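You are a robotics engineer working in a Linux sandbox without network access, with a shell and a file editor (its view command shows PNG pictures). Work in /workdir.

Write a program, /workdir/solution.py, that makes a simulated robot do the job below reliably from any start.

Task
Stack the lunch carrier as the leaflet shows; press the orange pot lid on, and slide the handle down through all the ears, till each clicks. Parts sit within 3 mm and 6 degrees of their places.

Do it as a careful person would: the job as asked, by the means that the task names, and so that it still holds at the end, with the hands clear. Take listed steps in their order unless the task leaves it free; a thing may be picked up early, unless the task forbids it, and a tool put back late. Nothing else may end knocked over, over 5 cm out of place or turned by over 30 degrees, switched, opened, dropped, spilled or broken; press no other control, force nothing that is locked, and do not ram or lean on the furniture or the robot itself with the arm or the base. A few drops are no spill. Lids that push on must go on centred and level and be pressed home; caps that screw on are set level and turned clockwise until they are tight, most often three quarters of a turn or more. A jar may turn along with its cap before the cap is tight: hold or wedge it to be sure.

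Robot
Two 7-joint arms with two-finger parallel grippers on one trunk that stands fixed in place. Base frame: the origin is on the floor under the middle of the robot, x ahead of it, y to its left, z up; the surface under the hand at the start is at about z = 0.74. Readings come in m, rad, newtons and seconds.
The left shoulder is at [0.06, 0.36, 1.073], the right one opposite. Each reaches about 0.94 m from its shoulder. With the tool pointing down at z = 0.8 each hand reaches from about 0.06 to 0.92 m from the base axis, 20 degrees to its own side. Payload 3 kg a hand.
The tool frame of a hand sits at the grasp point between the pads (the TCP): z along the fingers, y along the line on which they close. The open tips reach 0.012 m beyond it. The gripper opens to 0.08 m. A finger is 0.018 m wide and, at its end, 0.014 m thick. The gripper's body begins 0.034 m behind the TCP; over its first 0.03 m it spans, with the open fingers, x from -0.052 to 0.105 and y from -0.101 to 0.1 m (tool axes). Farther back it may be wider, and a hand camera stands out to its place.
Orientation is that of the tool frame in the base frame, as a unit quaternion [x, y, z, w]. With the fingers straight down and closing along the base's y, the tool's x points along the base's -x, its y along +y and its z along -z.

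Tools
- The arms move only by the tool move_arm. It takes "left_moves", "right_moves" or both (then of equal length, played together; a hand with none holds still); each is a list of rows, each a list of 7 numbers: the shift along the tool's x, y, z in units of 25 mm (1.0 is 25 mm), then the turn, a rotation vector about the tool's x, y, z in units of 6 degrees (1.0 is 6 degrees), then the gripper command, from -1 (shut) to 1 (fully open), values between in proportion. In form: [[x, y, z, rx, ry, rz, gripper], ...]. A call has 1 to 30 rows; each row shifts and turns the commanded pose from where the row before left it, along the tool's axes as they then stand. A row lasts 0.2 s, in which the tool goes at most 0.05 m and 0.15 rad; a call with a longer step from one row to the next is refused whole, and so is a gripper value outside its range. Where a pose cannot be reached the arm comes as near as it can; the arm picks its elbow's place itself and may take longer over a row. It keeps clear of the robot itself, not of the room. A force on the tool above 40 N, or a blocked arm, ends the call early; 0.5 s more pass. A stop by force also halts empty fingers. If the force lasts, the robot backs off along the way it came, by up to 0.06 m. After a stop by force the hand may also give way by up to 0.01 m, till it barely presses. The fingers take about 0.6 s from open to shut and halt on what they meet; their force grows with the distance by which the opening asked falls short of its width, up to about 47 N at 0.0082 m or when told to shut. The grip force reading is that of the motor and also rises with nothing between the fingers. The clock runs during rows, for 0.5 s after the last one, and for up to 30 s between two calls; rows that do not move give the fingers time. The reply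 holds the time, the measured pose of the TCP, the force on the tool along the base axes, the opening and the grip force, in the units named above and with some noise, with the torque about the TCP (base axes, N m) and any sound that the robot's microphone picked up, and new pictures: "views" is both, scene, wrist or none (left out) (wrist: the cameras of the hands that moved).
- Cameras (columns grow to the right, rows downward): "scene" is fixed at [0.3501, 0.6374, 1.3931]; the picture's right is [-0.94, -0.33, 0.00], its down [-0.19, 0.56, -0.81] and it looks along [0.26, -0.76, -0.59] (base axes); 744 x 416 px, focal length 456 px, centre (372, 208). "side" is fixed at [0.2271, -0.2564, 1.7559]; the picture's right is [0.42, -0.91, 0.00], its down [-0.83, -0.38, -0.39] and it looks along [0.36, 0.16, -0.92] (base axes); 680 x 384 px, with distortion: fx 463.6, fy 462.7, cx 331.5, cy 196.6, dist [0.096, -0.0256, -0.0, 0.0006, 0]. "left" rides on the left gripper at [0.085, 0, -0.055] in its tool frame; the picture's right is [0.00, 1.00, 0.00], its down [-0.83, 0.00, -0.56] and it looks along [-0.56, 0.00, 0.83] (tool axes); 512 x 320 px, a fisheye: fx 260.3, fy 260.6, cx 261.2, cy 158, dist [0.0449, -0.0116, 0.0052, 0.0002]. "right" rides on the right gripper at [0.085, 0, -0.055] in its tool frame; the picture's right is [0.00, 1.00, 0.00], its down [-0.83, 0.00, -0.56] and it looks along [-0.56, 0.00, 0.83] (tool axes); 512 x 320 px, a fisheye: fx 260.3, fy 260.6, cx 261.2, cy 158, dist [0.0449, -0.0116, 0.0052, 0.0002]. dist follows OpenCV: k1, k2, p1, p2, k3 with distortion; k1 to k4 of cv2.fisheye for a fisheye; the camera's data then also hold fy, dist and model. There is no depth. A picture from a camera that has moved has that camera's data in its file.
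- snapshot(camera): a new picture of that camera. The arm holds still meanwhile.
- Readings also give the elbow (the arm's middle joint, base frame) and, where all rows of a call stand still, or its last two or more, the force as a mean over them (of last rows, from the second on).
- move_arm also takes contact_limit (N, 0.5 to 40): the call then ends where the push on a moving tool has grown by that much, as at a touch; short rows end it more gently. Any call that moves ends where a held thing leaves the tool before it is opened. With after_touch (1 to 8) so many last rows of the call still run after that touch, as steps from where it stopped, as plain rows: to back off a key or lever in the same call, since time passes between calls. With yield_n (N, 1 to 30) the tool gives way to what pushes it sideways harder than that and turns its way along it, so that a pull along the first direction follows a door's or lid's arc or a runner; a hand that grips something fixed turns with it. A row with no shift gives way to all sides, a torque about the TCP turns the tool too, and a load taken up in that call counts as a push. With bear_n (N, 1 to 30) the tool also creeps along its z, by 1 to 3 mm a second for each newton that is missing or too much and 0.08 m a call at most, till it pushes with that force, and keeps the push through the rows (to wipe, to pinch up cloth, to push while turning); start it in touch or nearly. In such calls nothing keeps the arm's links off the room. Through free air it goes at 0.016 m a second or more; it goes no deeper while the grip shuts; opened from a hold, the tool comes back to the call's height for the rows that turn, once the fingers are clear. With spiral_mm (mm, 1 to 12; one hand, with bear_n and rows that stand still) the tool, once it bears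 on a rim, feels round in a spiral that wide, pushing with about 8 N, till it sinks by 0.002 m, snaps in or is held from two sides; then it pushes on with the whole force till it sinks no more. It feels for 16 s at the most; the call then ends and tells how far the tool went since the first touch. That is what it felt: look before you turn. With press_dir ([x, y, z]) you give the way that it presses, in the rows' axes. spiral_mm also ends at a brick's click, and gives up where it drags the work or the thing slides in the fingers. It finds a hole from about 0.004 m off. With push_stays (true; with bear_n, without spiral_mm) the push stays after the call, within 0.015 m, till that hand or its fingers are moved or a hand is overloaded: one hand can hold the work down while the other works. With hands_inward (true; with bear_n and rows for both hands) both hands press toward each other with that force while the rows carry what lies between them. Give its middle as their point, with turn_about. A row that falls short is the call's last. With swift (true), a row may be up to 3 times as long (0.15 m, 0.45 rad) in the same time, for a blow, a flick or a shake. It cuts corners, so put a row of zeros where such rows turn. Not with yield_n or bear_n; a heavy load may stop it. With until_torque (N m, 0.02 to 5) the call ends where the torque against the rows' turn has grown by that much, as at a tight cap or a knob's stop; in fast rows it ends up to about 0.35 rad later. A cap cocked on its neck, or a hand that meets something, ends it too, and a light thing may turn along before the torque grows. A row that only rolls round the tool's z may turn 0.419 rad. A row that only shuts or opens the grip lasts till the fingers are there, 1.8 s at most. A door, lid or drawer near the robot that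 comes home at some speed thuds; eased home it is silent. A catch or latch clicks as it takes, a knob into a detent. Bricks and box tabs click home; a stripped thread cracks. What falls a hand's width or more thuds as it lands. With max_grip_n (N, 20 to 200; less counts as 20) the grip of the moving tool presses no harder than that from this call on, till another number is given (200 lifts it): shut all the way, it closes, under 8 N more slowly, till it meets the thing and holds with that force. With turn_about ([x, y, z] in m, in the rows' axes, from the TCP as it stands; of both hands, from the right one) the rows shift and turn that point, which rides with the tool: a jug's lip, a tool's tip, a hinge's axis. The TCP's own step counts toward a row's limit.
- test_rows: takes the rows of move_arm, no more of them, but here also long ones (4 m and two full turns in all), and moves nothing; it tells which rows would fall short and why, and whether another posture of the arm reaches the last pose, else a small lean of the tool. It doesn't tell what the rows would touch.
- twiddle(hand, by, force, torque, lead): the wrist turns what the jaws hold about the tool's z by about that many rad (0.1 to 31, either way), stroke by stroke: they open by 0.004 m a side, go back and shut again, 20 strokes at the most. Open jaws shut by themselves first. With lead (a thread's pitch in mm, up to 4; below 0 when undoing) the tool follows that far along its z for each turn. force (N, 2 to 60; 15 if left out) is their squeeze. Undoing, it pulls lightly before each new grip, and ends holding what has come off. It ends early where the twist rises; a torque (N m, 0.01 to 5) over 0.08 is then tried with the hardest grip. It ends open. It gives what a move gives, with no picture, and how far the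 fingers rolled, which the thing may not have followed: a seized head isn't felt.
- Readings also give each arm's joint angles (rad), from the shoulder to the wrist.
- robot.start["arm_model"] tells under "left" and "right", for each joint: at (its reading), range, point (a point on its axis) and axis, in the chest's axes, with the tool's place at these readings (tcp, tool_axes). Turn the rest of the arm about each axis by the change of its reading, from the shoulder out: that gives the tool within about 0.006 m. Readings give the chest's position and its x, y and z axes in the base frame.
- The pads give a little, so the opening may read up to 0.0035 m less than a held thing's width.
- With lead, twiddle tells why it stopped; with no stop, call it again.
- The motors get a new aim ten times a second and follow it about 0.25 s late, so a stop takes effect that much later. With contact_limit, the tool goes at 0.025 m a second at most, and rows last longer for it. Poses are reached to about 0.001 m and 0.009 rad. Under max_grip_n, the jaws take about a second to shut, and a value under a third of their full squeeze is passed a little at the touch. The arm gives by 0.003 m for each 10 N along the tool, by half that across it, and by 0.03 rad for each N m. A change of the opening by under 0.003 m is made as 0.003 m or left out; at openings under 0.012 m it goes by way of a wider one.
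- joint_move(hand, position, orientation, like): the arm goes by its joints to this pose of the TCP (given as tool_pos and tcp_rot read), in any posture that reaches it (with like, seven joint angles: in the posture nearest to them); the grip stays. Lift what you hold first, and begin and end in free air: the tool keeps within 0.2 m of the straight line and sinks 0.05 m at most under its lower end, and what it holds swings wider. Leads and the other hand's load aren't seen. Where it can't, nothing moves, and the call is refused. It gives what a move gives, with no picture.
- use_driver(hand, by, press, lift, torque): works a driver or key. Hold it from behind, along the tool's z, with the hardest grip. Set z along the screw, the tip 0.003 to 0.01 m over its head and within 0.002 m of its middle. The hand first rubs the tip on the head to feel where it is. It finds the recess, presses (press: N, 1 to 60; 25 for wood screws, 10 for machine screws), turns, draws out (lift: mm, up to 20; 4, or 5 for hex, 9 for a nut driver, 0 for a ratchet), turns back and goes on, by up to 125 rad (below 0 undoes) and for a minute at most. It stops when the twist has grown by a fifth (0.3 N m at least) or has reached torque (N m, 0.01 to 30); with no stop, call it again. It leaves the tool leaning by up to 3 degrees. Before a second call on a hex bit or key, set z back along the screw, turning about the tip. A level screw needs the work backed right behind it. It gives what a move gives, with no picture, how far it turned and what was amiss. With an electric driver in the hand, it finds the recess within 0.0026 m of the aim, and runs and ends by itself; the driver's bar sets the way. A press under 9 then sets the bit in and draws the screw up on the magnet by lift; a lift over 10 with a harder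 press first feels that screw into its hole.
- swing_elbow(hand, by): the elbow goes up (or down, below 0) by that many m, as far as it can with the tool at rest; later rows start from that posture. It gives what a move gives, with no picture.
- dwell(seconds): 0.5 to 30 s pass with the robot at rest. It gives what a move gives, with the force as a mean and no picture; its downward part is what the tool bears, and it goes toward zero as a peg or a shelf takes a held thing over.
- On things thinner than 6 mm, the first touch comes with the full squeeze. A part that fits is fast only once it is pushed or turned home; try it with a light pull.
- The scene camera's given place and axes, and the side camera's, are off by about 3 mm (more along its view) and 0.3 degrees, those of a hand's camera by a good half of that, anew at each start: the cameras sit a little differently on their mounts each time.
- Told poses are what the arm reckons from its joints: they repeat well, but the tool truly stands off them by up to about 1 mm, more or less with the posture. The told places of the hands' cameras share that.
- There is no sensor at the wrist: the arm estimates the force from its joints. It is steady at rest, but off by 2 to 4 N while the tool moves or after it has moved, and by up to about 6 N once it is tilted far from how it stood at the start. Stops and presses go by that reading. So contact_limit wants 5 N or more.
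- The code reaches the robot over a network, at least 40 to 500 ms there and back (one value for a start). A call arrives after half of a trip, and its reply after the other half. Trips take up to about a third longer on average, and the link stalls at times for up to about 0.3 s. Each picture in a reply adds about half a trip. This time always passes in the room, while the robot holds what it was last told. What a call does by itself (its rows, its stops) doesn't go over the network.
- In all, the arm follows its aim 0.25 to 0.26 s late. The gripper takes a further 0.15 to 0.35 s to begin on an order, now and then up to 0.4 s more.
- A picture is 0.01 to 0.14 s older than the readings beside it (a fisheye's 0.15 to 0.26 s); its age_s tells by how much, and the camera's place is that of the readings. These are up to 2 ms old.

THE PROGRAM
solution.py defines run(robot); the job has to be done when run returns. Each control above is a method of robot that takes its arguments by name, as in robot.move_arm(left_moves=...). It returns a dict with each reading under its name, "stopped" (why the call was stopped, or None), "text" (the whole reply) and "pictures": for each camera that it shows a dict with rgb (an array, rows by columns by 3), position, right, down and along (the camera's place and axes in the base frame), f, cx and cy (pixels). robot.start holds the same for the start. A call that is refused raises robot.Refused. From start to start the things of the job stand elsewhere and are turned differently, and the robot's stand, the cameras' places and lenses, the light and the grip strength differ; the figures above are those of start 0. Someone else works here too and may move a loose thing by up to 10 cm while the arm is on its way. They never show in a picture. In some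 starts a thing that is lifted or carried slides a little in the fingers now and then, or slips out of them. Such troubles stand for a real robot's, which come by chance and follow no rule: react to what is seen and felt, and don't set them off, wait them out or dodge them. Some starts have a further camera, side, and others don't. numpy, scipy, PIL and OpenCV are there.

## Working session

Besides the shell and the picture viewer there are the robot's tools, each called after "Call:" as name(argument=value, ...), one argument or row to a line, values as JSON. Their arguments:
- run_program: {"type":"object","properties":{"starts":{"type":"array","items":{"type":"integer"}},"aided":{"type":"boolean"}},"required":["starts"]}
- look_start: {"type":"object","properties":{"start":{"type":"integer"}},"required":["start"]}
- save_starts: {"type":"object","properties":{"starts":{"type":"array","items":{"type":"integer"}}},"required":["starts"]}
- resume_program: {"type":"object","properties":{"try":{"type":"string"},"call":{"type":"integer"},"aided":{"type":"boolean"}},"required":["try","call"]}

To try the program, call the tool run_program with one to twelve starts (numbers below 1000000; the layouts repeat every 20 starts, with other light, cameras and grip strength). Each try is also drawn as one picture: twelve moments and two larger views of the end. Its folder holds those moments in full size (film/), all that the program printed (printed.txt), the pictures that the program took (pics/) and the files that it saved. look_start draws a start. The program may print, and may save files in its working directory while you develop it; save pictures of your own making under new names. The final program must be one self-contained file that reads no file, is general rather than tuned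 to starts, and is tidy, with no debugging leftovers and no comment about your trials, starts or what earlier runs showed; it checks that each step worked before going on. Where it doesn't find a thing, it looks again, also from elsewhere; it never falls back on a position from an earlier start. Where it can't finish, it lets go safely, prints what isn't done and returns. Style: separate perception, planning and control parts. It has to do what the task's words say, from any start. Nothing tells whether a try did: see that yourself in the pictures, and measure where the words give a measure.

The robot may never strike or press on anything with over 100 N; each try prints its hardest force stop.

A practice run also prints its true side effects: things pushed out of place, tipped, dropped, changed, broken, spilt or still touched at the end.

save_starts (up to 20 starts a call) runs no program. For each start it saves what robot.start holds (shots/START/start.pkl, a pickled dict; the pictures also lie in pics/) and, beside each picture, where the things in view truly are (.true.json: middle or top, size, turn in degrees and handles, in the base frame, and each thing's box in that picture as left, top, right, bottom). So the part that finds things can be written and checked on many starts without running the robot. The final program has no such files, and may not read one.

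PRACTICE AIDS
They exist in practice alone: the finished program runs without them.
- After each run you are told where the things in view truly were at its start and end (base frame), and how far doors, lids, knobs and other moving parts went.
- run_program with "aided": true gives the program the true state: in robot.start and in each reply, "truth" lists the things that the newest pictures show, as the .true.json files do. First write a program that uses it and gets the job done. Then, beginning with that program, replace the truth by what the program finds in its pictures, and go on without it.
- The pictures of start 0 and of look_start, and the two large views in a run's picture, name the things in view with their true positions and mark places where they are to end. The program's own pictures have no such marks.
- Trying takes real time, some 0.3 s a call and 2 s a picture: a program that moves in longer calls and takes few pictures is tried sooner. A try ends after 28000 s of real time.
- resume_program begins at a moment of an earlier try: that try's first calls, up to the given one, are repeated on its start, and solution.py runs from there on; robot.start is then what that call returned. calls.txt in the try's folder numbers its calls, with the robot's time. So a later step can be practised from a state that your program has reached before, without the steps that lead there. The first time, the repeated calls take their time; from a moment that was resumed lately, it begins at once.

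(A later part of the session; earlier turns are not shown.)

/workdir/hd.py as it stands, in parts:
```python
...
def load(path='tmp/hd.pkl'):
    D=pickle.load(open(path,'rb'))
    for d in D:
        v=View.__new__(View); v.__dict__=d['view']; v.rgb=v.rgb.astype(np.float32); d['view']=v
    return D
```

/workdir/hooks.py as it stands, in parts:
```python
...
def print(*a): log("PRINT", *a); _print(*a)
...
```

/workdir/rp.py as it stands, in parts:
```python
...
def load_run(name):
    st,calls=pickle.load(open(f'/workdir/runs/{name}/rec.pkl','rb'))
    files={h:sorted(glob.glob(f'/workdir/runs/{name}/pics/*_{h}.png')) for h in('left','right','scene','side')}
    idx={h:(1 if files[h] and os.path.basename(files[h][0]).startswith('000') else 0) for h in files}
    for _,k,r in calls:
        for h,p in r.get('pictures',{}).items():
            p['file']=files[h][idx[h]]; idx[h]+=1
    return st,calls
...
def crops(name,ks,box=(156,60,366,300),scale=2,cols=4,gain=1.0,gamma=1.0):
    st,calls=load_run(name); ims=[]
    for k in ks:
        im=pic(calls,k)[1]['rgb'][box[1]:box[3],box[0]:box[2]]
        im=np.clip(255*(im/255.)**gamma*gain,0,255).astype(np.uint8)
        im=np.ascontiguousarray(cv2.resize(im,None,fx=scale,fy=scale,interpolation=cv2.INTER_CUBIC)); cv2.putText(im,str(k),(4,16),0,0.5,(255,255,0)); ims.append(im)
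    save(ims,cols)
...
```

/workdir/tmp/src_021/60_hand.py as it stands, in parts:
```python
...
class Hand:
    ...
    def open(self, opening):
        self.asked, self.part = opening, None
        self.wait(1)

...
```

```bash
cd /workdir && cat dev.py show.py; ls runs/023_*; grep -v "feel #" runs/023_*10*/log.txt | sed -n 1,200p | cut -c1-170
```

```text
import glob,pickle,types,sys
_m={}
exec(compile(''.join(open(f).read() for f in sorted(glob.glob('/workdir/src/*.py'))),'/workdir/tmp/built.py','exec'),_m)
open('/workdir/tmp/built.py','w').write(''.join(open(f).read() for f in sorted(glob.glob('/workdir/src/*.py'))))
globals().update({k:v for k,v in _m.items() if not k.startswith('__')})
np.set_printoptions(precision=2,suppress=True,linewidth=170)
PARTS=[CREAM_TIN]+list(SEATS)
NAMES={'cream rice tin':CREAM_TIN,'green vegetable tin':GREEN_TIN,'red tempeh tin':RED_TIN,'yellow inner lid':INNER_LID,'cream top lid':TOP_LID,'sambal pot':POT,'orange pot lid':POT_LID,'strap handle':HANDLE}
def true_poses(T):
    out={}
    for n,t in T.items():
        if n not in NAMES: continue
        p=NAMES[n]; c=np.array(t['centre'])
        if p is HANDLE: out[p]=upright([c[0],c[1],0.7595],deg(t['yaw']))@turn(X,np.pi/2)@shift(z=0.0915)
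        else:
            if t['tilt']>2: continue
            out[p]=upright([c[0],c[1],t['foot_top_z'][0]],deg(t['yaw']))
    return out
def tool_of(r,h): return frame(r[h+'_tool_pos'],Rotation.from_quat(r[h+'_tcp_rot']).as_matrix())
def dataset(pattern='runs/006_start*/data.pkl'):
    for f in sorted(glob.glob(pattern)):
        D=[d for d in pickle.load(open(f,'rb')) if d['cam'] in('left','right')]; M={'left':np.zeros(6),'right':np.zeros(6)}
        IT={d['cam']:inverse(tool_of(d['read'],d['cam']))@camera_pose(d['pic']) for d in D if d['tag']=='start'}
        for d in D:
            d['it']=IT[d['cam']]; IT[d['cam']][:3,3]=(0.085,0,-0.055); d['view']=View(d['pic'],(camera_pose(d['pic'])@inverse(IT[d['cam']]))[:3,3],IT[d['cam']],M[d['cam']],d['read'][d['cam']+'_opening']); d['poses']=true_poses(d['truth'])
        yield f.split('/')[1],D,M
def draw(view,tracks,scale=2,mask=True):
    im=cv2.resize(np.clip(view.rgb,0,255).astype(np.uint8),None,fx=scale,fy=scale,interpolation=cv2.INTER_CUBIC)
    if mask:
        m=cv2.resize(view.free.astype(np.uint8),None,fx=scale,fy=scale,interpolation=cv2.INTER_NEAREST); im[cv2.Canny((m*255).astype(np.uint8),50,100)>0]=(0,120,255)
    for t in tracks:
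        e,_=t.visible_edges(view,t.pose)
        if len(e):
            for u in (view.pixels(apply(t.pose,e[:,:3]))+0.5)*scale-0.5: cv2.circle(im,tuple(int(round(k*16)) for k in u),12,(255,0,255),-1,cv2.LINE_AA,4)
    return im[::-1,::-1]
def save(ims,cols,path='tmp/a.png'):
    ims=list(ims)
    while len(ims)%cols: ims.append(np.zeros_like(ims[0]))
    cv2.imwrite(path,np.vstack([np.hstack(ims[j:j+cols]) for j in range(0,len(ims),cols)])[:,:,::-1])

def calibrated(pattern='runs/006_start*/data.pkl'):
    for name,D,M in dataset(pattern):
        for h in M: calibrate([d['view'] for d in D if d['tag'] in('start','survey') and d['cam']==h])
        for d in D: d['view']._free=None
        yield name,D,M
import sys,pickle,numpy as np
np.set_printoptions(precision=4,suppress=True,linewidth=200)
name,a,b=sys.argv[1],int(sys.argv[2]),int(sys.argv[3]); want=sys.argv[4:] 
st,calls=pickle.load(open(f'/workdir/runs/{name}/rec.pkl','rb'))
for k in range(a,min(b,len(calls))+1):
    n,kw,r=calls[k-1]; h='left' if 'left_moves' in kw or kw.get('hand')=='left' else 'right'
    rows=kw.get(h+'_moves',[]); t=r['text']
    notes=[l[:150] for l in t.splitlines() if 'heard' in l or 'reach' in l or 'stopped' in l]
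    tr=[(x['name'][:6],x['centre'],x.get('yaw'),x.get('tilt')) for x in r.get('truth',[]) if any(x['name'].startswith(w) for w in want)] if r.get('pictures') else ''
    print(k,h[0],len(rows),{a:b for a,b in kw.items() if not a.endswith('moves')} or '',np.array(r.get(h+'_tool_pos')),r.get(h+'_ft_force'),r.get(h+'_opening'),*notes,tr)
runs/023_start10:
calls.txt
film
film.png
log.txt
pics
printed.txt
rec.pkl
solution.py

runs/023_start12:
calls.txt
film
film.png
log.txt
pics
printed.txt
rec.pkl
solution.py

runs/023_start13:
calls.txt
film
film.png
log.txt
pics
printed.txt
rec.pkl
solution.py
#0 add green tin
#0 survey
     search red tin 0.62 {} [422.3 137.5 752.7]
   found level 752.4 missing []
#10 ready_base
   route cream tin 0.3 left last lean 0 [ 550.8 -110.8  752.4]
     fit #13 cream tin sup 0.90 sh 0.94 g [0] d [ 0.1  0.4 -0.5 -0.   0.1 -0.6] z 751.9
     fit #13 cream tin sup 0.90 sh 0.94 g [0] d [-0.1 -0.   0.  -0.   0.1 -0.1] z 752.0
#13 take left cream tin
     fit #15 cream tin sup 0.85 sh 0.90 g [0] d [ 0.   0.1 -0.1  0.   0.1 -0.3] z 752.1
     fit #15 cream tin sup 0.86 sh 0.91 g [0] d [-0.   0.  -0.   0.   0.1 -0.1] z 752.1
   shut 0.0026 33.1
#20 set_down left
     fit #24 cream tin sup 0.75 sh 0.69 g [0] d [-1.  -1.  -0.5 -0.2  0.1  1.2] z 826.3
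   #26 stopped in row 3 (left hand): the force on the tool changed by as much
     fit #29 cream tin sup 0.90 sh 0.93 g [0] d [ 0.1  0.2 -0.1 -0.   0.1 -0.2] z 751.9
     fit #29 cream tin sup 0.89 sh 0.93 g [0] d [-0.  -0.   0.  -0.   0.  -0.1] z 752.0
   route green tin 0.3 left last lean 0 [ 550.5 -110.6  800. ]
     fit #31 green tin sup 0.95 sh 0.92 g [0] d [-0.4  0.2 -0.8  0.2 -0.  -0.1] z 751.2
     fit #31 green tin sup 0.95 sh 0.92 g [0] d [ 0.   0.1 -0.1  0.1 -0.  -0. ] z 751.1
#31 take left green tin
     fit #33 green tin sup 0.91 sh 0.86 g [0] d [-0.  -0.1 -0.5  0.2 -0.   0.2] z 751.5
     fit #33 green tin sup 0.91 sh 0.86 g [0] d [ 0.   0.1 -0.   0.1 -0.   0. ] z 751.4
   shut 0.0026 32.4
#38 put_in_stack left
     fit #42 green tin sup 0.81 sh 0.74 g [0] d [ 0.4 -1.2  0.1 -0.1 -0.4 -0.9] z 838.2
     fit #42 cream tin sup 0.84 sh 0.68 g [0] d [ 0.2  0.4  0.   0.   0.  -0.2] z 752.0
     fit #44 green tin sup 0.82 sh 0.74 g [0] d [ 0.   0.  -0.   0.1 -0.1  0.1] z 812.9
     fit #44 cream tin sup 0.81 sh 0.68 g [0] d [ 0. -0.  0.  0. -0. -0.] z 752.0
     fit #47 green tin sup 0.79 sh 0.74 g [0] d [ 0.1  0.1  0.1  0.2 -0.2  0.2] z 799.9
     fit #47 cream tin sup 0.87 sh 0.48 g [0] d [-0.  -0.2 -0.  -0.  -0.   0.4] z 751.9
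   seated? green tin True [ 0.3  0.4 -0.1  0.3 -0.5 -0.3] from base [-0.4 -0.4 -0.3]
     fit #50 green tin sup 0.81 sh 0.90 g [0] d [ 0.1  0.3 -0.1 -0.3  0.3 -0.8] z 799.9
   seated? green tin True [ 0.1  0.3 -0.1 -0.3  0.3 -0.8] from base [-0.1 -0.3 -0.8]
PRINT Setback with the green tin: FORCED.
#50 free_hands
#52 survey
     search green tin 0.03 {} [ 521.8 -159.9  750.3]
     search green tin 0.67 {'on_board': False} [ 550.6 -110.8  800.5]
     search handle 0.65 {} [ 416.2 -292.1  759.4]
   found level 752.0 missing []
   route green tin 0.0 right last lean 0 [ 550.7 -110.3  800. ]
     fit #65 green tin sup 0.90 sh 0.92 g [0] d [ 0.4  0.4 -0.8  0.2  0.6  0.4] z 799.7
     fit #65 green tin sup 0.90 sh 0.92 g [0] d [ 0. -0.  0. -0. -0.  0.] z 799.7
#65 take right green tin
     fit #67 green tin sup 0.87 sh 0.86 g [0] d [-0.3  0.  -0.   0.   0.3  0.2] z 799.7
     fit #67 green tin sup 0.88 sh 0.86 g [0] d [ 0.   0.  -0.   0.  -0.1  0. ] z 799.6
   shut 0.0026 33.2
#72 put_in_stack right
     fit #76 green tin sup 0.87 sh 0.67 g [0] d [-0.   0.4  0.  -0.3  0.1 -0.3] z 837.6
     fit #76 cream tin sup 0.83 sh 0.68 g [0] d [-0.1 -0.4 -0.   0.  -0.  -0.3] z 751.9
     fit #78 green tin sup 0.86 sh 0.68 g [0] d [-0.  -0.  -0.   0.1  0.1 -0.6] z 813.7
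     fit #78 cream tin sup 0.73 sh 0.68 g [0] d [ 0.   0.1 -0.   0.  -0.  -0.3] z 751.9
     fit #81 green tin sup 0.88 sh 0.66 g [0] d [-0.1  0.3  0.3  0.2 -0.   0.6] z 800.0
     fit #81 cream tin sup 0.81 sh 0.48 g [0] d [-0.   0.  -0.   0.  -0.  -0.4] z 751.9
   seated? green tin True [ 1.1  0.   0.1  0.3 -0.   0.8] from base [ 1.1 -0.1  0.8]
     fit #84 green tin sup 0.89 sh 0.90 g [0] d [ 1.6  0.2 -0.3  0.5 -0.2  0.5] z 799.6
   seated? green tin True [ 1.6  0.2 -0.3  0.5 -0.2  0.5] from base [1.6 0.1 0.5]
#84 add yellow inner lid
   route yellow inner lid 0.0 left last lean 0 [ 552.2 -110.5  827. ]
     fit #88 yellow inner lid sup 0.99 sh 1.00 g [0] d [ 0.4  0.3 -0.3  0.1  0.1  0. ] z 751.6
#88 take left yellow inner lid
     fit #90 yellow inner lid sup 0.99 sh 0.86 g [0] d [ 0.2  0.2 -0.   0.1  0.1 -0. ] z 751.9
   shut 0.0205 32.9
#95 put_in_stack left
     fit #99 yellow inner lid sup 0.98 sh 0.72 g [0] d [-0.1  0.3 -0.1  0.1  0.1 -0. ] z 886.4
     fit #99 green tin sup 0.83 sh 0.48 g [0] d [-0.2 -0.3 -0.1  0.  -0.  -0.5] z 799.9
     fit #101 yellow inner lid sup 0.98 sh 0.72 g [0] d [-0.  0. -0. -0. -0.  0.] z 861.0
     fit #101 green tin sup 0.74 sh 0.48 g [0] d [-0.   0.  -0.2  0.  -0.  -0.1] z 799.8
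   seated? yellow inner lid True [-0.9 -0.8 -0.1  0.1  0.2  0. ] from base [  0.5  -0.4 -12.1]
   seated? yellow inner lid True [-0.8 -0.9 -0.2  0.   0.3  0. ] from base [  0.5  -0.5 -12. ]
PRINT Setback with the yellow inner lid: FORCED.
#106 free_hands
#108 survey
     fit #118 green tin sup 0.82 sh 1.00 g [0] d [-1.1 -0.1 -0.7  0.  -0.   1. ] z 799.2
     search yellow inner lid 0.02 {} [ 571.4 -180.9  752.2]
     search yellow inner lid 0.42 {'on_board': False} [ 549.5 -110.3  824.2]
     search yellow inner lid 0.02 {'on_board': False} [ 571.6 -180.6  749.7]
     search handle 0.68 {} [ 416.3 -291.1  759.7]
   found level 752.0 missing []
   route yellow inner lid 0.0 right last lean 0 [ 551.9 -110.7  827. ]
     fit #121 yellow inner lid sup 0.69 sh 0.70 g [0] d [-0.3 -2.8  3.7  2.9  2.8 -0. ] z 827.8
#121 take right yellow inner lid
     fit #123 yellow inner lid sup 0.50 sh 0.70 g [0] d [-0.4 -1.1  1.1 -0.7  1.1 -0. ] z 828.9
PRINT Setback with the yellow inner lid: the yellow inner lid has moved.
#123 free_hands
#125 survey
     fit #135 green tin sup 0.81 sh 1.00 g [0] d [-1.  -0.3 -0.9  0.   0.   1.3] z 799.0
     search yellow inner lid 0.01 {} [589.1 -74.1 752. ]
     search yellow inner lid 0.43 {'on_board': False} [ 549.7 -110.5  823.9]
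     search yellow inner lid 0.02 {'on_board': False} [ 572.1 -179.4  748.8]
   found level 752.0 missing []
   route yellow inner lid 0.0 left last lean 0 [ 551.9 -110.7  827. ]
     fit #138 yellow inner lid sup 0.57 sh 0.80 g [0] d [-1.8 -1.1  4.3  2.1  1.5  0. ] z 828.1
#138 take left yellow inner lid
     fit #140 yellow inner lid sup 0.51 sh 0.74 g [0] d [-1.  -0.7  1.5  0.1  1.6 -0. ] z 829.5
PRINT Setback with the yellow inner lid: the yellow inner lid has moved.
#140 free_hands
#142 survey
     fit #152 green tin sup 0.85 sh 1.00 g [0] d [-0.8  0.1 -1.2  0.  -0.   0.7] z 798.7
     search yellow inner lid 0.02 {} [ 571.3 -180.   752.1]
     search yellow inner lid 0.42 {'on_board': False} [ 549.7 -110.6  823.7]
     search yellow inner lid 0.03 {'on_board': False} [ 543.5 -179.9  746.8]
   found level 752.0 missing []
   route yellow inner lid 0.2 right last lean 0 [ 551.9 -110.7  827. ]
     fit #155 yellow inner lid sup 0.71 sh 0.79 g [0] d [ 2.3  0.7  1.5 -0.8  3.7  0. ] z 825.4
#155 take right yellow inner lid
     fit #157 yellow inner lid sup 0.64 sh 0.63 g [0] d [-0.1 -0.1  0.8 -0.   0.2 -0. ] z 826.2
   shut 0.0211 33.1
#162 put_in_stack right
     fit #166 yellow inner lid sup 0.98 sh 0.73 g [0] d [-0.8 -1.2  0.7  0.4 -0.3 -0. ] z 886.6
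     fit #166 green tin sup 0.76 sh 0.47 g [0] d [-0.6 -0.3 -0.   0.   0.   0.4] z 799.9
     fit #168 yellow inner lid sup 0.98 sh 0.73 g [0] d [-0.1 -0.   0.   0.1  0.  -0. ] z 861.2
     fit #168 green tin sup 0.71 sh 0.47 g [0] d [-0.  -0.  -0.1  0.  -0.  -0.2] z 799.9
   seated? yellow inner lid True [-0.4 -0.   0.1  0.2  0.2  0. ] from base [  1.4   0.4 -57.5]
   seated? yellow inner lid True [-0.  -0.9 -0.1 -0.2  0.2 -0. ] from base [  0.8  -0.3 -57.7]
#173 add red tin
   route red tin 0.3 right last lean 0 [ 551.4 -111.   848. ]
     fit #176 red tin sup 0.96 sh 0.92 g [0] d [-0.4  0.6 -0.2  0.2  0.1 -0. ] z 751.7
     fit #176 red tin sup 0.96 sh 0.92 g [0] d [-0.   0.1 -0.1  0.1  0.  -0. ] z 751.6
#176 take right red tin
     fit #178 red tin sup 0.95 sh 0.87 g [0] d [-0.1 -0.2 -0.1  0.2  0.1  0.2] z 751.8
     fit #178 red tin sup 0.95 sh 0.87 g [0] d [-0.   0.  -0.   0.1  0.  -0. ] z 751.8
   shut 0.0023 33.1
#183 put_in_stack right
     fit #187 red tin sup 0.75 sh 0.76 g [0] d [-0.4 -0.2 -0.2  0.2 -0.3  0.6] z 885.8
     fit #187 green tin sup 0.81 sh 0.52 g [0] d [ 0.1 -0.1  0.   0.  -0.   0.4] z 800.0
     fit #189 red tin sup 0.77 sh 0.76 g [0] d [-0.  -0.2  0.1 -0.1  0.1  0.3] z 861.2
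     fit #189 green tin sup 0.73 sh 0.52 g [0] d [-0.1  0.2 -0.   0.   0.  -0.3] z 799.9
     fit #192 red tin sup 0.77 sh 0.76 g [0] d [ 0.  -0.   0.1  0.  -0.   0. ] z 848.0
     fit #192 green tin sup 0.79 sh 0.34 g [0] d [-0.   0.  -0.  -0.  -0.   0.4] z 799.9
   seated? red tin True [ 0.6  0.2  0.   0.4 -0.2 -0.7] from base [ 1.  -0.1 -0.2]
     fit #195 red tin sup 0.88 sh 0.90 g [0] d [ 0.7 -0.3  0.1 -0.3 -0.  -1. ] z 848.0
   seated? red tin True [ 0.7 -0.3  0.1 -0.3 -0.  -1. ] from base [ 0.9  0.4 -0.5]
PRINT Setback with the red tin: FORCED.
#195 free_hands
#197 survey
     fit #207 green tin sup 0.57 sh 1.00 g [0] d [-0.4  0.  -2.1 -0.   0.   0.5] z 797.8
     search red tin 0.04 {} [544.3 -42.  753.5]
     search red tin 0.88 {'on_board': False} [ 550.9 -111.   848. ]
     search handle 0.65 {} [ 416.1 -292.7  758.8]
   found level 751.9 missing []
   route red tin 0.0 right last lean 0 [ 551.4 -110.9  848. ]
     fit #210 red tin sup 0.94 sh 0.93 g [0] d [-0.   0.3 -0.6  0.2  0.7  0.1] z 847.4
     fit #210 red tin sup 0.94 sh 0.93 g [0] d [ 0.   0.  -0.  -0.  -0.1 -0. ] z 847.4
#210 take right red tin
     fit #212 red tin sup 0.90 sh 0.87 g [0] d [-0.3  0.2  0.4 -0.2  0.4  0.1] z 847.7
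     fit #212 red tin sup 0.89 sh 0.87 g [0] d [-0. -0.  0. -0.  0. -0.] z 847.8
   shut 0.0026 32.9
#217 put_in_stack right
     fit #221 red tin sup 0.90 sh 0.67 g [0] d [-0.8 -0.3 -0.1 -0.1  0.   0.5] z 886.1
     fit #221 green tin sup 0.87 sh 0.52 g [0] d [-0.4 -0.3 -0.   0.  -0.  -0.1] z 799.9
     fit #223 red tin sup 0.89 sh 0.67 g [0] d [-0.1 -0.1  0.  -0.   0.1 -0.1] z 860.9
     fit #223 green tin sup 0.79 sh 0.52 g [0] d [ 0.   0.1 -0.   0.  -0.  -0.1] z 799.9
     fit #226 red tin sup 0.91 sh 0.66 g [0] d [ 0.2  0.1  0.   0.  -0.1  0.3] z 848.0
     fit #226 green tin sup 0.84 sh 0.33 g [0] d [ 0.   0.3 -0.   0.  -0.  -0.2] z 799.9
   seated? red tin True [-0.4 -0.5  0.1  0.3 -0.   0.1] from base [ 1.1 -0.4  0.7]
     fit #229 red tin sup 0.93 sh 0.90 g [0] d [-0.4 -0.7 -0.2  0.3 -0.2  0.1] z 847.7
   seated? red tin True [-0.4 -0.7 -0.2  0.3 -0.2  0.1] from base [ 1.2 -0.6  0.6]
#229 add sambal pot
   route sambal pot 0.0 left last lean 0 [ 550.6 -111.5  854.3]
     fit #234 sambal pot sup 0.97 sh 1.00 g [0] d [ 1.2 -0.1  0.2 -0.  -0.1  0. ] z 752.1
#234 take left sambal pot
     fit #236 sambal pot sup 0.96 sh 1.00 g [0] d [-0.3 -0.2  0.3  0.  -0.2  0. ] z 752.2
   shut 0.0356 17.9
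#241 put_in_stack left
     fit #245 sambal pot sup 0.80 sh 0.67 g [0] d [ 0.7  1.3 -0.3 -0.  -0.4 -0. ] z 933.7
     fit #245 red tin sup 0.87 sh 0.80 g [0] d [-0.5 -0.2 -0.4  0.   0.  -0. ] z 847.6
     fit #247 sambal pot sup 0.85 sh 0.68 g [0] d [ 0.3 -0.3 -0.3 -0.2 -0.2  0. ] z 909.5
     fit #247 red tin sup 0.85 sh 0.80 g [0] d [ 0.3 -0.2 -0.4 -0.   0.  -0.6] z 847.6
   seated? sambal pot True [ 0.6 -0.1 -0.   0.1 -0.4 -0. ] from base [ 1.8 -0.9  1.1]
   seated? sambal pot True [ 0.4 -0.2  0.2 -0.1 -0.2  0. ] from base [ 1.5 -0.9  1.3]
PRINT Setback with the sambal pot: FORCED.
#254 free_hands
#256 survey
     fit #266 red tin sup 0.87 sh 1.00 g [0] d [-0.4  0.3 -1.8  0.  -0.   1.3] z 846.2
     search sambal pot 0.18 {} [ 291.5 -343.3  752.2]
     search sambal pot 0.32 {'on_board': False} [ 549.6 -112.   854.6]
     search sambal pot 0.41 {'on_board': False} [ 278.2 -613.7  724.9]
     search handle 0.60 {} [ 416.2 -292.6  758.5]
   found level 751.9 missing []
   route sambal pot 5.2 right halt lean -26 [370.  170.  751.9]
     fit #270 sambal pot sup 0.23 sh 1.00 g [0] d [ 3.9 24.6 10.4 -4.5 -3.8 -0. ] z 750.1
PRINT Setback with the sambal pot: the sambal pot is not where it was.
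#270 free_hands
#272 survey
     fit #282 red tin sup 0.86 sh 1.00 g [0] d [-0.4  0.4 -1.7  0.   0.   1.1] z 846.3
     search sambal pot 0.08 {} [ 325.1 -343.7  753. ]
     search sambal pot 0.24 {'on_board': False} [ 549.5 -111.8  854.7]
     search sambal pot 0.36 {'on_board': False} [ 287.8 -359.   745.8]
     search handle 0.58 {} [ 416.4 -291.9  759. ]
     search handle 0.66 {'on_board': False} [ 417.4 -292.1  766.8]
   found level 751.9 missing []
   route sambal pot 4.5 right halt lean 25 [370.  130.  751.9]
     fit #286 sambal pot sup 0.20 sh 1.00 g [1] d [-10.2  -1.7   2.9   0.9 -18.8  -0.1] z 751.9
PRINT Setback with the sambal pot: the sambal pot is not where it was.
#286 free_hands
#288 survey
     fit #298 red tin sup 0.80 sh 1.00 g [0] d [-0.6 -0.1 -0.3 -0.   0.   1.6] z 847.6
     search sambal pot 0.06 {} [ 461.2 -317.4  752.8]
```

```bash
cd /workdir && grep -v "feel #" runs/023_start10/log.txt | sed -n 200,330p | grep -E "fit #.*(pot|lid)|PRINT|search (sambal|orange)|take|seated" | cut -c1-150 | head -70; cat > tmp/v1.py <<'E'
import sys; sys.path.insert(0,'/workdir')
from rp import *
st,calls=load_run('023_start10')
print([k+1 for k,c in enumerate(calls) if c[2].get('pictures')])
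E
python tmp/v1.py
```

```text
     search sambal pot 0.06 {} [ 461.2 -317.4  752.8]
     search sambal pot 0.32 {'on_board': False} [ 549.4 -111.4  855.1]
     search sambal pot 0.39 {'on_board': False} [ 282.7 -612.5  727.5]
     fit #302 sambal pot sup 0.17 sh 1.00 g [0] d [ 0.3  0.9 -3.4  2.5  3.6 -0. ] z 725.8
PRINT Setback with the sambal pot: the sambal pot is not where it was.
     search sambal pot 0.10 {} [ 324.5 -345.3  751.5]
     search sambal pot 0.34 {'on_board': False} [ 549.8 -111.6  855.1]
     search sambal pot 0.30 {'on_board': False} [ 287.4 -343.7  742.7]
     fit #317 sambal pot sup 0.69 sh 1.00 g [0] d [ 0.  -0.5  0.9 -0.9 -0.9 -0. ] z 855.9
#317 take right sambal pot
     fit #319 sambal pot sup 0.67 sh 1.00 g [0] d [ 0.2  0.  -0.5 -0.2 -0.6 -0. ] z 855.4
     fit #328 sambal pot sup 0.80 sh 0.66 g [0] d [ 1.2 -0.5 -0.9  0.1  0.3  0. ] z 933.0
     fit #330 sambal pot sup 0.84 sh 0.66 g [0] d [ 0.1  0.1 -0.1  0.2  0.   0. ] z 909.5
   seated? sambal pot True [ 0.3 -0.5  0.2 -0.3 -0.1  0. ] from base [ 1.4 -1.1  0.1]
   seated? sambal pot True [ 0.  -0.4  0.2  0.1 -0.4 -0. ] from base [ 1.1 -1.1  0.2]
     fit #340 orange pot lid sup 0.99 sh 1.00 g [0] d [-0.2  0.4  0.3  0.  -0.  -0. ] z 752.2
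#340 take right orange pot lid
     fit #342 orange pot lid sup 0.93 sh 1.00 g [0] d [-0.   0.   0.1  0.   0.  -0. ] z 752.0
     fit #351 orange pot lid sup 0.96 sh 0.70 g [0] d [-0.   0.4 -0.2 -0.   0.1  0. ] z 934.3
     fit #353 orange pot lid sup 0.86 sh 0.70 g [0] d [-0.2 -0.1  0.2 -0.1  0.2  0. ] z 909.4
   seated? orange pot lid True [ 0.1 -0.2  0.2 -0.1  0.4 -0. ] from base [ 1.1 -1.3 -0.2]
   seated? orange pot lid True [ 0.7  0.1  0.1  0.  -0.  -0. ] from base [ 1.7 -1.  -0. ]
PRINT Setback with the orange pot lid: FORCED.
     search orange pot lid 0.05 {} [ 514.5 -256.7  752. ]
     search orange pot lid 0.69 {'on_board': False} [ 549.5 -113.5  877.7]
     fit #375 orange pot lid sup 0.68 sh 1.00 g [0] d [  1.6   0.3  -3.  -15.    0.6   0.1] z 875.0
     fit #377 orange pot lid sup 0.65 sh 0.91 g [0] d [ 5.4  1.3 -5.5 -4.   8.7 -0. ] z 869.7
     fit #379 orange pot lid sup 0.68 sh 0.91 g [0] d [-5.1 -1.6  3.3 -0.5 -2.2  0. ] z 873.7
#379 take right orange pot lid
     fit #381 orange pot lid sup 0.77 sh 0.94 g [0] d [ 4.5  1.4 -1.9 -0.4  2.7 -0. ] z 871.4
PRINT Setback with the orange pot lid: the orange pot lid has moved.
     search orange pot lid 0.02 {} [516.8 -27.5 751.8]
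     search orange pot lid 0.71 {'on_board': False} [ 550.1 -113.5  877.5]
     fit #396 orange pot lid sup 0.83 sh 1.00 g [0] d [ -0.5   0.9  -1.2 -12.7   3.8   0. ] z 876.6
     fit #398 orange pot lid sup 0.81 sh 0.88 g [0] d [ 6.6 -1.8 -7.2 -4.1  8.4  0. ] z 869.3
     fit #400 orange pot lid sup 0.64 sh 1.00 g [0] d [-5.2  0.8  4.  -0.3 -2.3 -0. ] z 873.9
#400 take left orange pot lid
     fit #402 orange pot lid sup 0.78 sh 0.94 g [0] d [ 4.8 -1.6 -2.4  2.7  2.5 -0. ] z 871.1
PRINT Setback with the orange pot lid: the orange pot lid has moved.
     search orange pot lid 0.02 {} [517.6 -25.4 751.9]
     search orange pot lid 0.70 {'on_board': False} [ 550.7 -109.5  881.3]
     fit #417 orange pot lid sup 0.82 sh 1.00 g [0] d [ 0.9 -4.9 -4.6 -5.9  6.2 -0. ] z 875.4
     fit #419 orange pot lid sup 0.81 sh 0.87 g [0] d [ 0.  -1.1 -1.4 -2.3 -0.7  0. ] z 873.8
#419 take left orange pot lid
     fit #421 orange pot lid sup 0.80 sh 0.84 g [0] d [ 2.1 -2.1 -1.2 -1.3 -0.   0. ] z 872.2
PRINT Setback with the orange pot lid: the hand met something on its way to the orange pot lid.
     search orange pot lid 0.03 {} [515.3 -30.4 751.9]
     search orange pot lid 0.64 {'on_board': False} [ 549.4 -114.   878.4]
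     fit #438 orange pot lid sup 0.67 sh 0.93 g [0] d [  2.3  -1.9  -4.2 -10.1   5.7   0.2] z 873.9
     fit #440 orange pot lid sup 0.73 sh 0.91 g [0] d [ 2.4 -0.6 -2.4 -7.1  5.5  0. ] z 871.3
     fit #442 orange pot lid sup 0.76 sh 0.90 g [0] d [-0.7 -0.3 -0.  -1.  -0.8 -0. ] z 871.4
#442 take right orange pot lid
     fit #444 orange pot lid sup 0.68 sh 0.90 g [0] d [ 1.3 -0.8  0.4  3.4 -1.7 -0. ] z 871.6
PRINT Setback with the orange pot lid: the hand met something on its way to the orange pot lid.
     search orange pot lid 0.02 {} [516.8 -27.1 751.7]
     search orange pot lid 0.75 {'on_board': False} [ 550.2 -111.6  881.6]
     fit #461 orange pot lid sup 0.65 sh 1.00 g [0] d [ -0.1  -5.4  -4.2 -11.9  -4.1   0.4] z 875.9
     fit #463 orange pot lid sup 0.75 sh 1.00 g [0] d [ 0.6  0.6 -0.5 -6.5  1.5 -0. ] z 875.5
#463 take right orange pot lid
     fit #465 orange pot lid sup 0.76 sh 0.71 g [0] d [ 3.3  4.  -3.5 -4.1  3.4 -0. ] z 872.1
PRINT Setback with the orange pot lid: the orange pot lid has moved.
     search orange pot lid 0.01 {} [ 577.8 -234.2  751.9]
     search orange pot lid 0.72 {'on_board': False} [ 550.3 -111.7  881.3]
     fit #480 orange pot lid sup 0.70 sh 0.99 g [0] d [  0.1  -4.6  -4.9 -13.5  -0.6   0. ] z 875.2
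[4, 6, 8, 10, 13, 15, 24, 29, 31, 33, 42, 44, 47, 50, 56, 58, 60, 62, 65, 67, 76, 78, 81, 84, 88, 90, 99, 101, 106, 112, 114, 116, 118, 121, 123, 129, 131, 133, 135, 138, 140, 146, 148, 150, 152, 155, 157, 166, 168, 173, 176, 178, 187, 189, 192, 195, 201, 203, 205, 207, 210, 212, 221, 223, 226, 229, 234, 236, 245, 247, 254, 260, 262, 264, 266, 270, 276, 278, 280, 282, 286, 292, 294, 296, 298, 302, 308, 310, 312, 314, 317, 319, 328, 330, 337, 340, 342, 351, 353, 360, 366, 368, 370, 372, 375, 377, 379, 381, 387, 389, 391, 393, 396, 398, 400, 402, 408, 410, 412, 414, 417, 419, 421, 429, 431, 433, 435, 438, 440, 442, 444, 452, 454, 456, 458, 461, 463, 465, 471, 473, 475, 477, 480, 482, 484, 492, 494, 496, 498, 501, 503, 511, 513, 515, 517, 520, 522, 524, 532, 534, 536, 538, 541, 543, 545, 547, 556, 558, 565, 579, 581, 590, 592, 595, 598, 604, 606, 608, 610, 613, 615, 624, 626, 629, 632, 634, 637, 639, 648, 652, 664, 666, 668, 670]
```

```bash
cd /workdir && cat > tmp/v1.py <<'E'
import sys; sys.path.insert(0,'/workdir')
from rp import *
crops('023_start10',[106,121,123,140,254,317,319,337,360,375,377,381],box=(156,20,366,230),scale=1.7,cols=4)
E
python tmp/v1.py
```

```text
(no output)
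```

View /workdir/tmp/a.png

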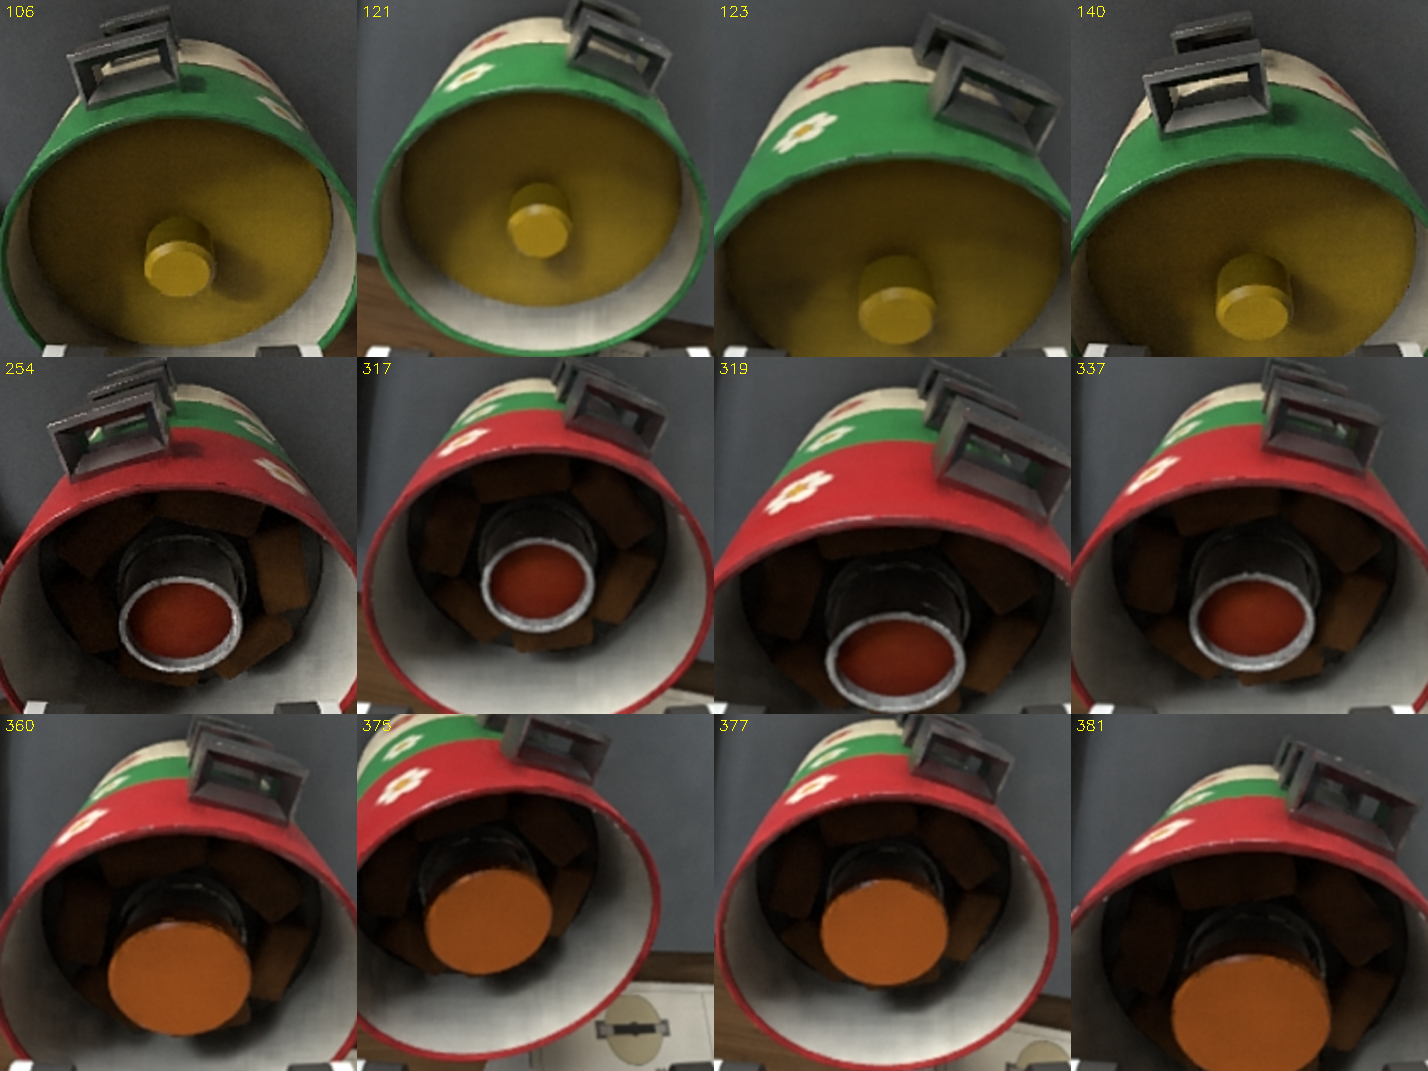

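```bash
cd /workdir && cat > tmp/v2.py <<'E'
import glob,pickle,numpy as np
for f in sorted(glob.glob('/workdir/runs/02[01]_*/rec.pkl')):
    st,calls=pickle.load(open(f,'rb')); out=[]
    for k,(n,kw,r) in enumerate(calls):
        if 'heard' in r['text'] and ('snap' in r['text'] or 'click' in r['text']):
            h='left' if 'left_moves' in kw else 'right'
            out.append((k+1,[round(calls[j][2][h+'_ft_force'][2]) for j in range(k-2,k+1)],str(r['stopped'])[:20]))
    print(f.split('/')[3],out)
E
python tmp/v2.py
```

```text
020_start41 [(130, [19, 24, 28], 'None'), (188, [15, 20, 24], 'None')]
020_start42 [(140, [19, 24, 28], 'None'), (297, [11, 17, 22], 'None')]
020_start44 [(209, [19, 24, 26], 'None'), (357, [19, 24, 27], 'None')]
020_start46 [(159, [17, 22, 25], 'None'), (216, [11, 17, 19], 'None')]
020_start47 [(191, [16, 21, 25], 'None'), (321, [6, 12, 19], 'None')]
020_start48 [(148, [15, 21, 24], 'None'), (206, [15, 20, 22], 'None')]
020_start49 [(161, [18, 22, 26], 'None')]
020_start50 [(159, [7, 13, 16], 'None'), (218, [4, 10, 14], 'None')]
020_start51 [(160, [7, 12, 16], 'None'), (217, [10, 16, 20], 'None')]
020_start52 [(144, [13, 17, 22], 'None'), (201, [13, 19, 24], 'None')]
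020_start53 [(160, [16, 19, 24], 'None'), (384, [16, 20, 25], 'None')]
020_start54 [(192, [5, 10, 13], 'None'), (276, [16, 21, 24], 'None')]
021_start11 [(162, [10, 16, 20], 'None'), (219, [9, 13, 19], 'None')]
021_start15 [(142, [10, 15, 19], 'None'), (201, [19, 24, 28], 'None')]
021_start16 [(170, [8, 13, 16], 'None'), (227, [10, 15, 20], 'None')]
021_start17 [(159, [4, 9, 12], 'None'), (218, [19, 24, 28], 'None')]
021_start18 [(142, [12, 18, 20], 'None'), (198, [7, 11, 16], 'None')]
021_start19 [(142, [12, 16, 19], 'None'), (202, [11, 15, 21], 'None')]
021_start47 [(146, [17, 21, 25], 'None'), (206, [10, 16, 20], 'None')]
021_start49 [(143, [17, 21, 26], 'None'), (199, [6, 11, 16], 'None')]
021_start50 [(203, [7, 12, 14], 'None'), (287, [-1, 5, 11], 'None')]
021_start53 [(161, [18, 21, 24], 'None'), (245, [16, 21, 26], 'None')]
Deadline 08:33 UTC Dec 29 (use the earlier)
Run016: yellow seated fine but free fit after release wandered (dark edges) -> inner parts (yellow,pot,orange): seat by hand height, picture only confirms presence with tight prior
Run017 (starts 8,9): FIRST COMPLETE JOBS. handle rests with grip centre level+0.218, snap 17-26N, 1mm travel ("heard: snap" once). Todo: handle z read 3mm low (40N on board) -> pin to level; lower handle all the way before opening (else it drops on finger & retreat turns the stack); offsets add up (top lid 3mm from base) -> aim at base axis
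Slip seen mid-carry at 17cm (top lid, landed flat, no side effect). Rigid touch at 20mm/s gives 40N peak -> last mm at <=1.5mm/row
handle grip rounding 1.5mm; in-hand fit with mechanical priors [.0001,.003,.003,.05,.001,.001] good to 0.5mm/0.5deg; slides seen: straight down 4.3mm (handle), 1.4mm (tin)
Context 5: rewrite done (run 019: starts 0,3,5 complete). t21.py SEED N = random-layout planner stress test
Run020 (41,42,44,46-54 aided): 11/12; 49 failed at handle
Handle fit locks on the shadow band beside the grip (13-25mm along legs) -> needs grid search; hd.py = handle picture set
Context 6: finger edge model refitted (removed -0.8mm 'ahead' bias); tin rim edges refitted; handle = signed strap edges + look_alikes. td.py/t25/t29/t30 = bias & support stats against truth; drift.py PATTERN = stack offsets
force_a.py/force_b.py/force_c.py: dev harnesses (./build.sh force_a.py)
```

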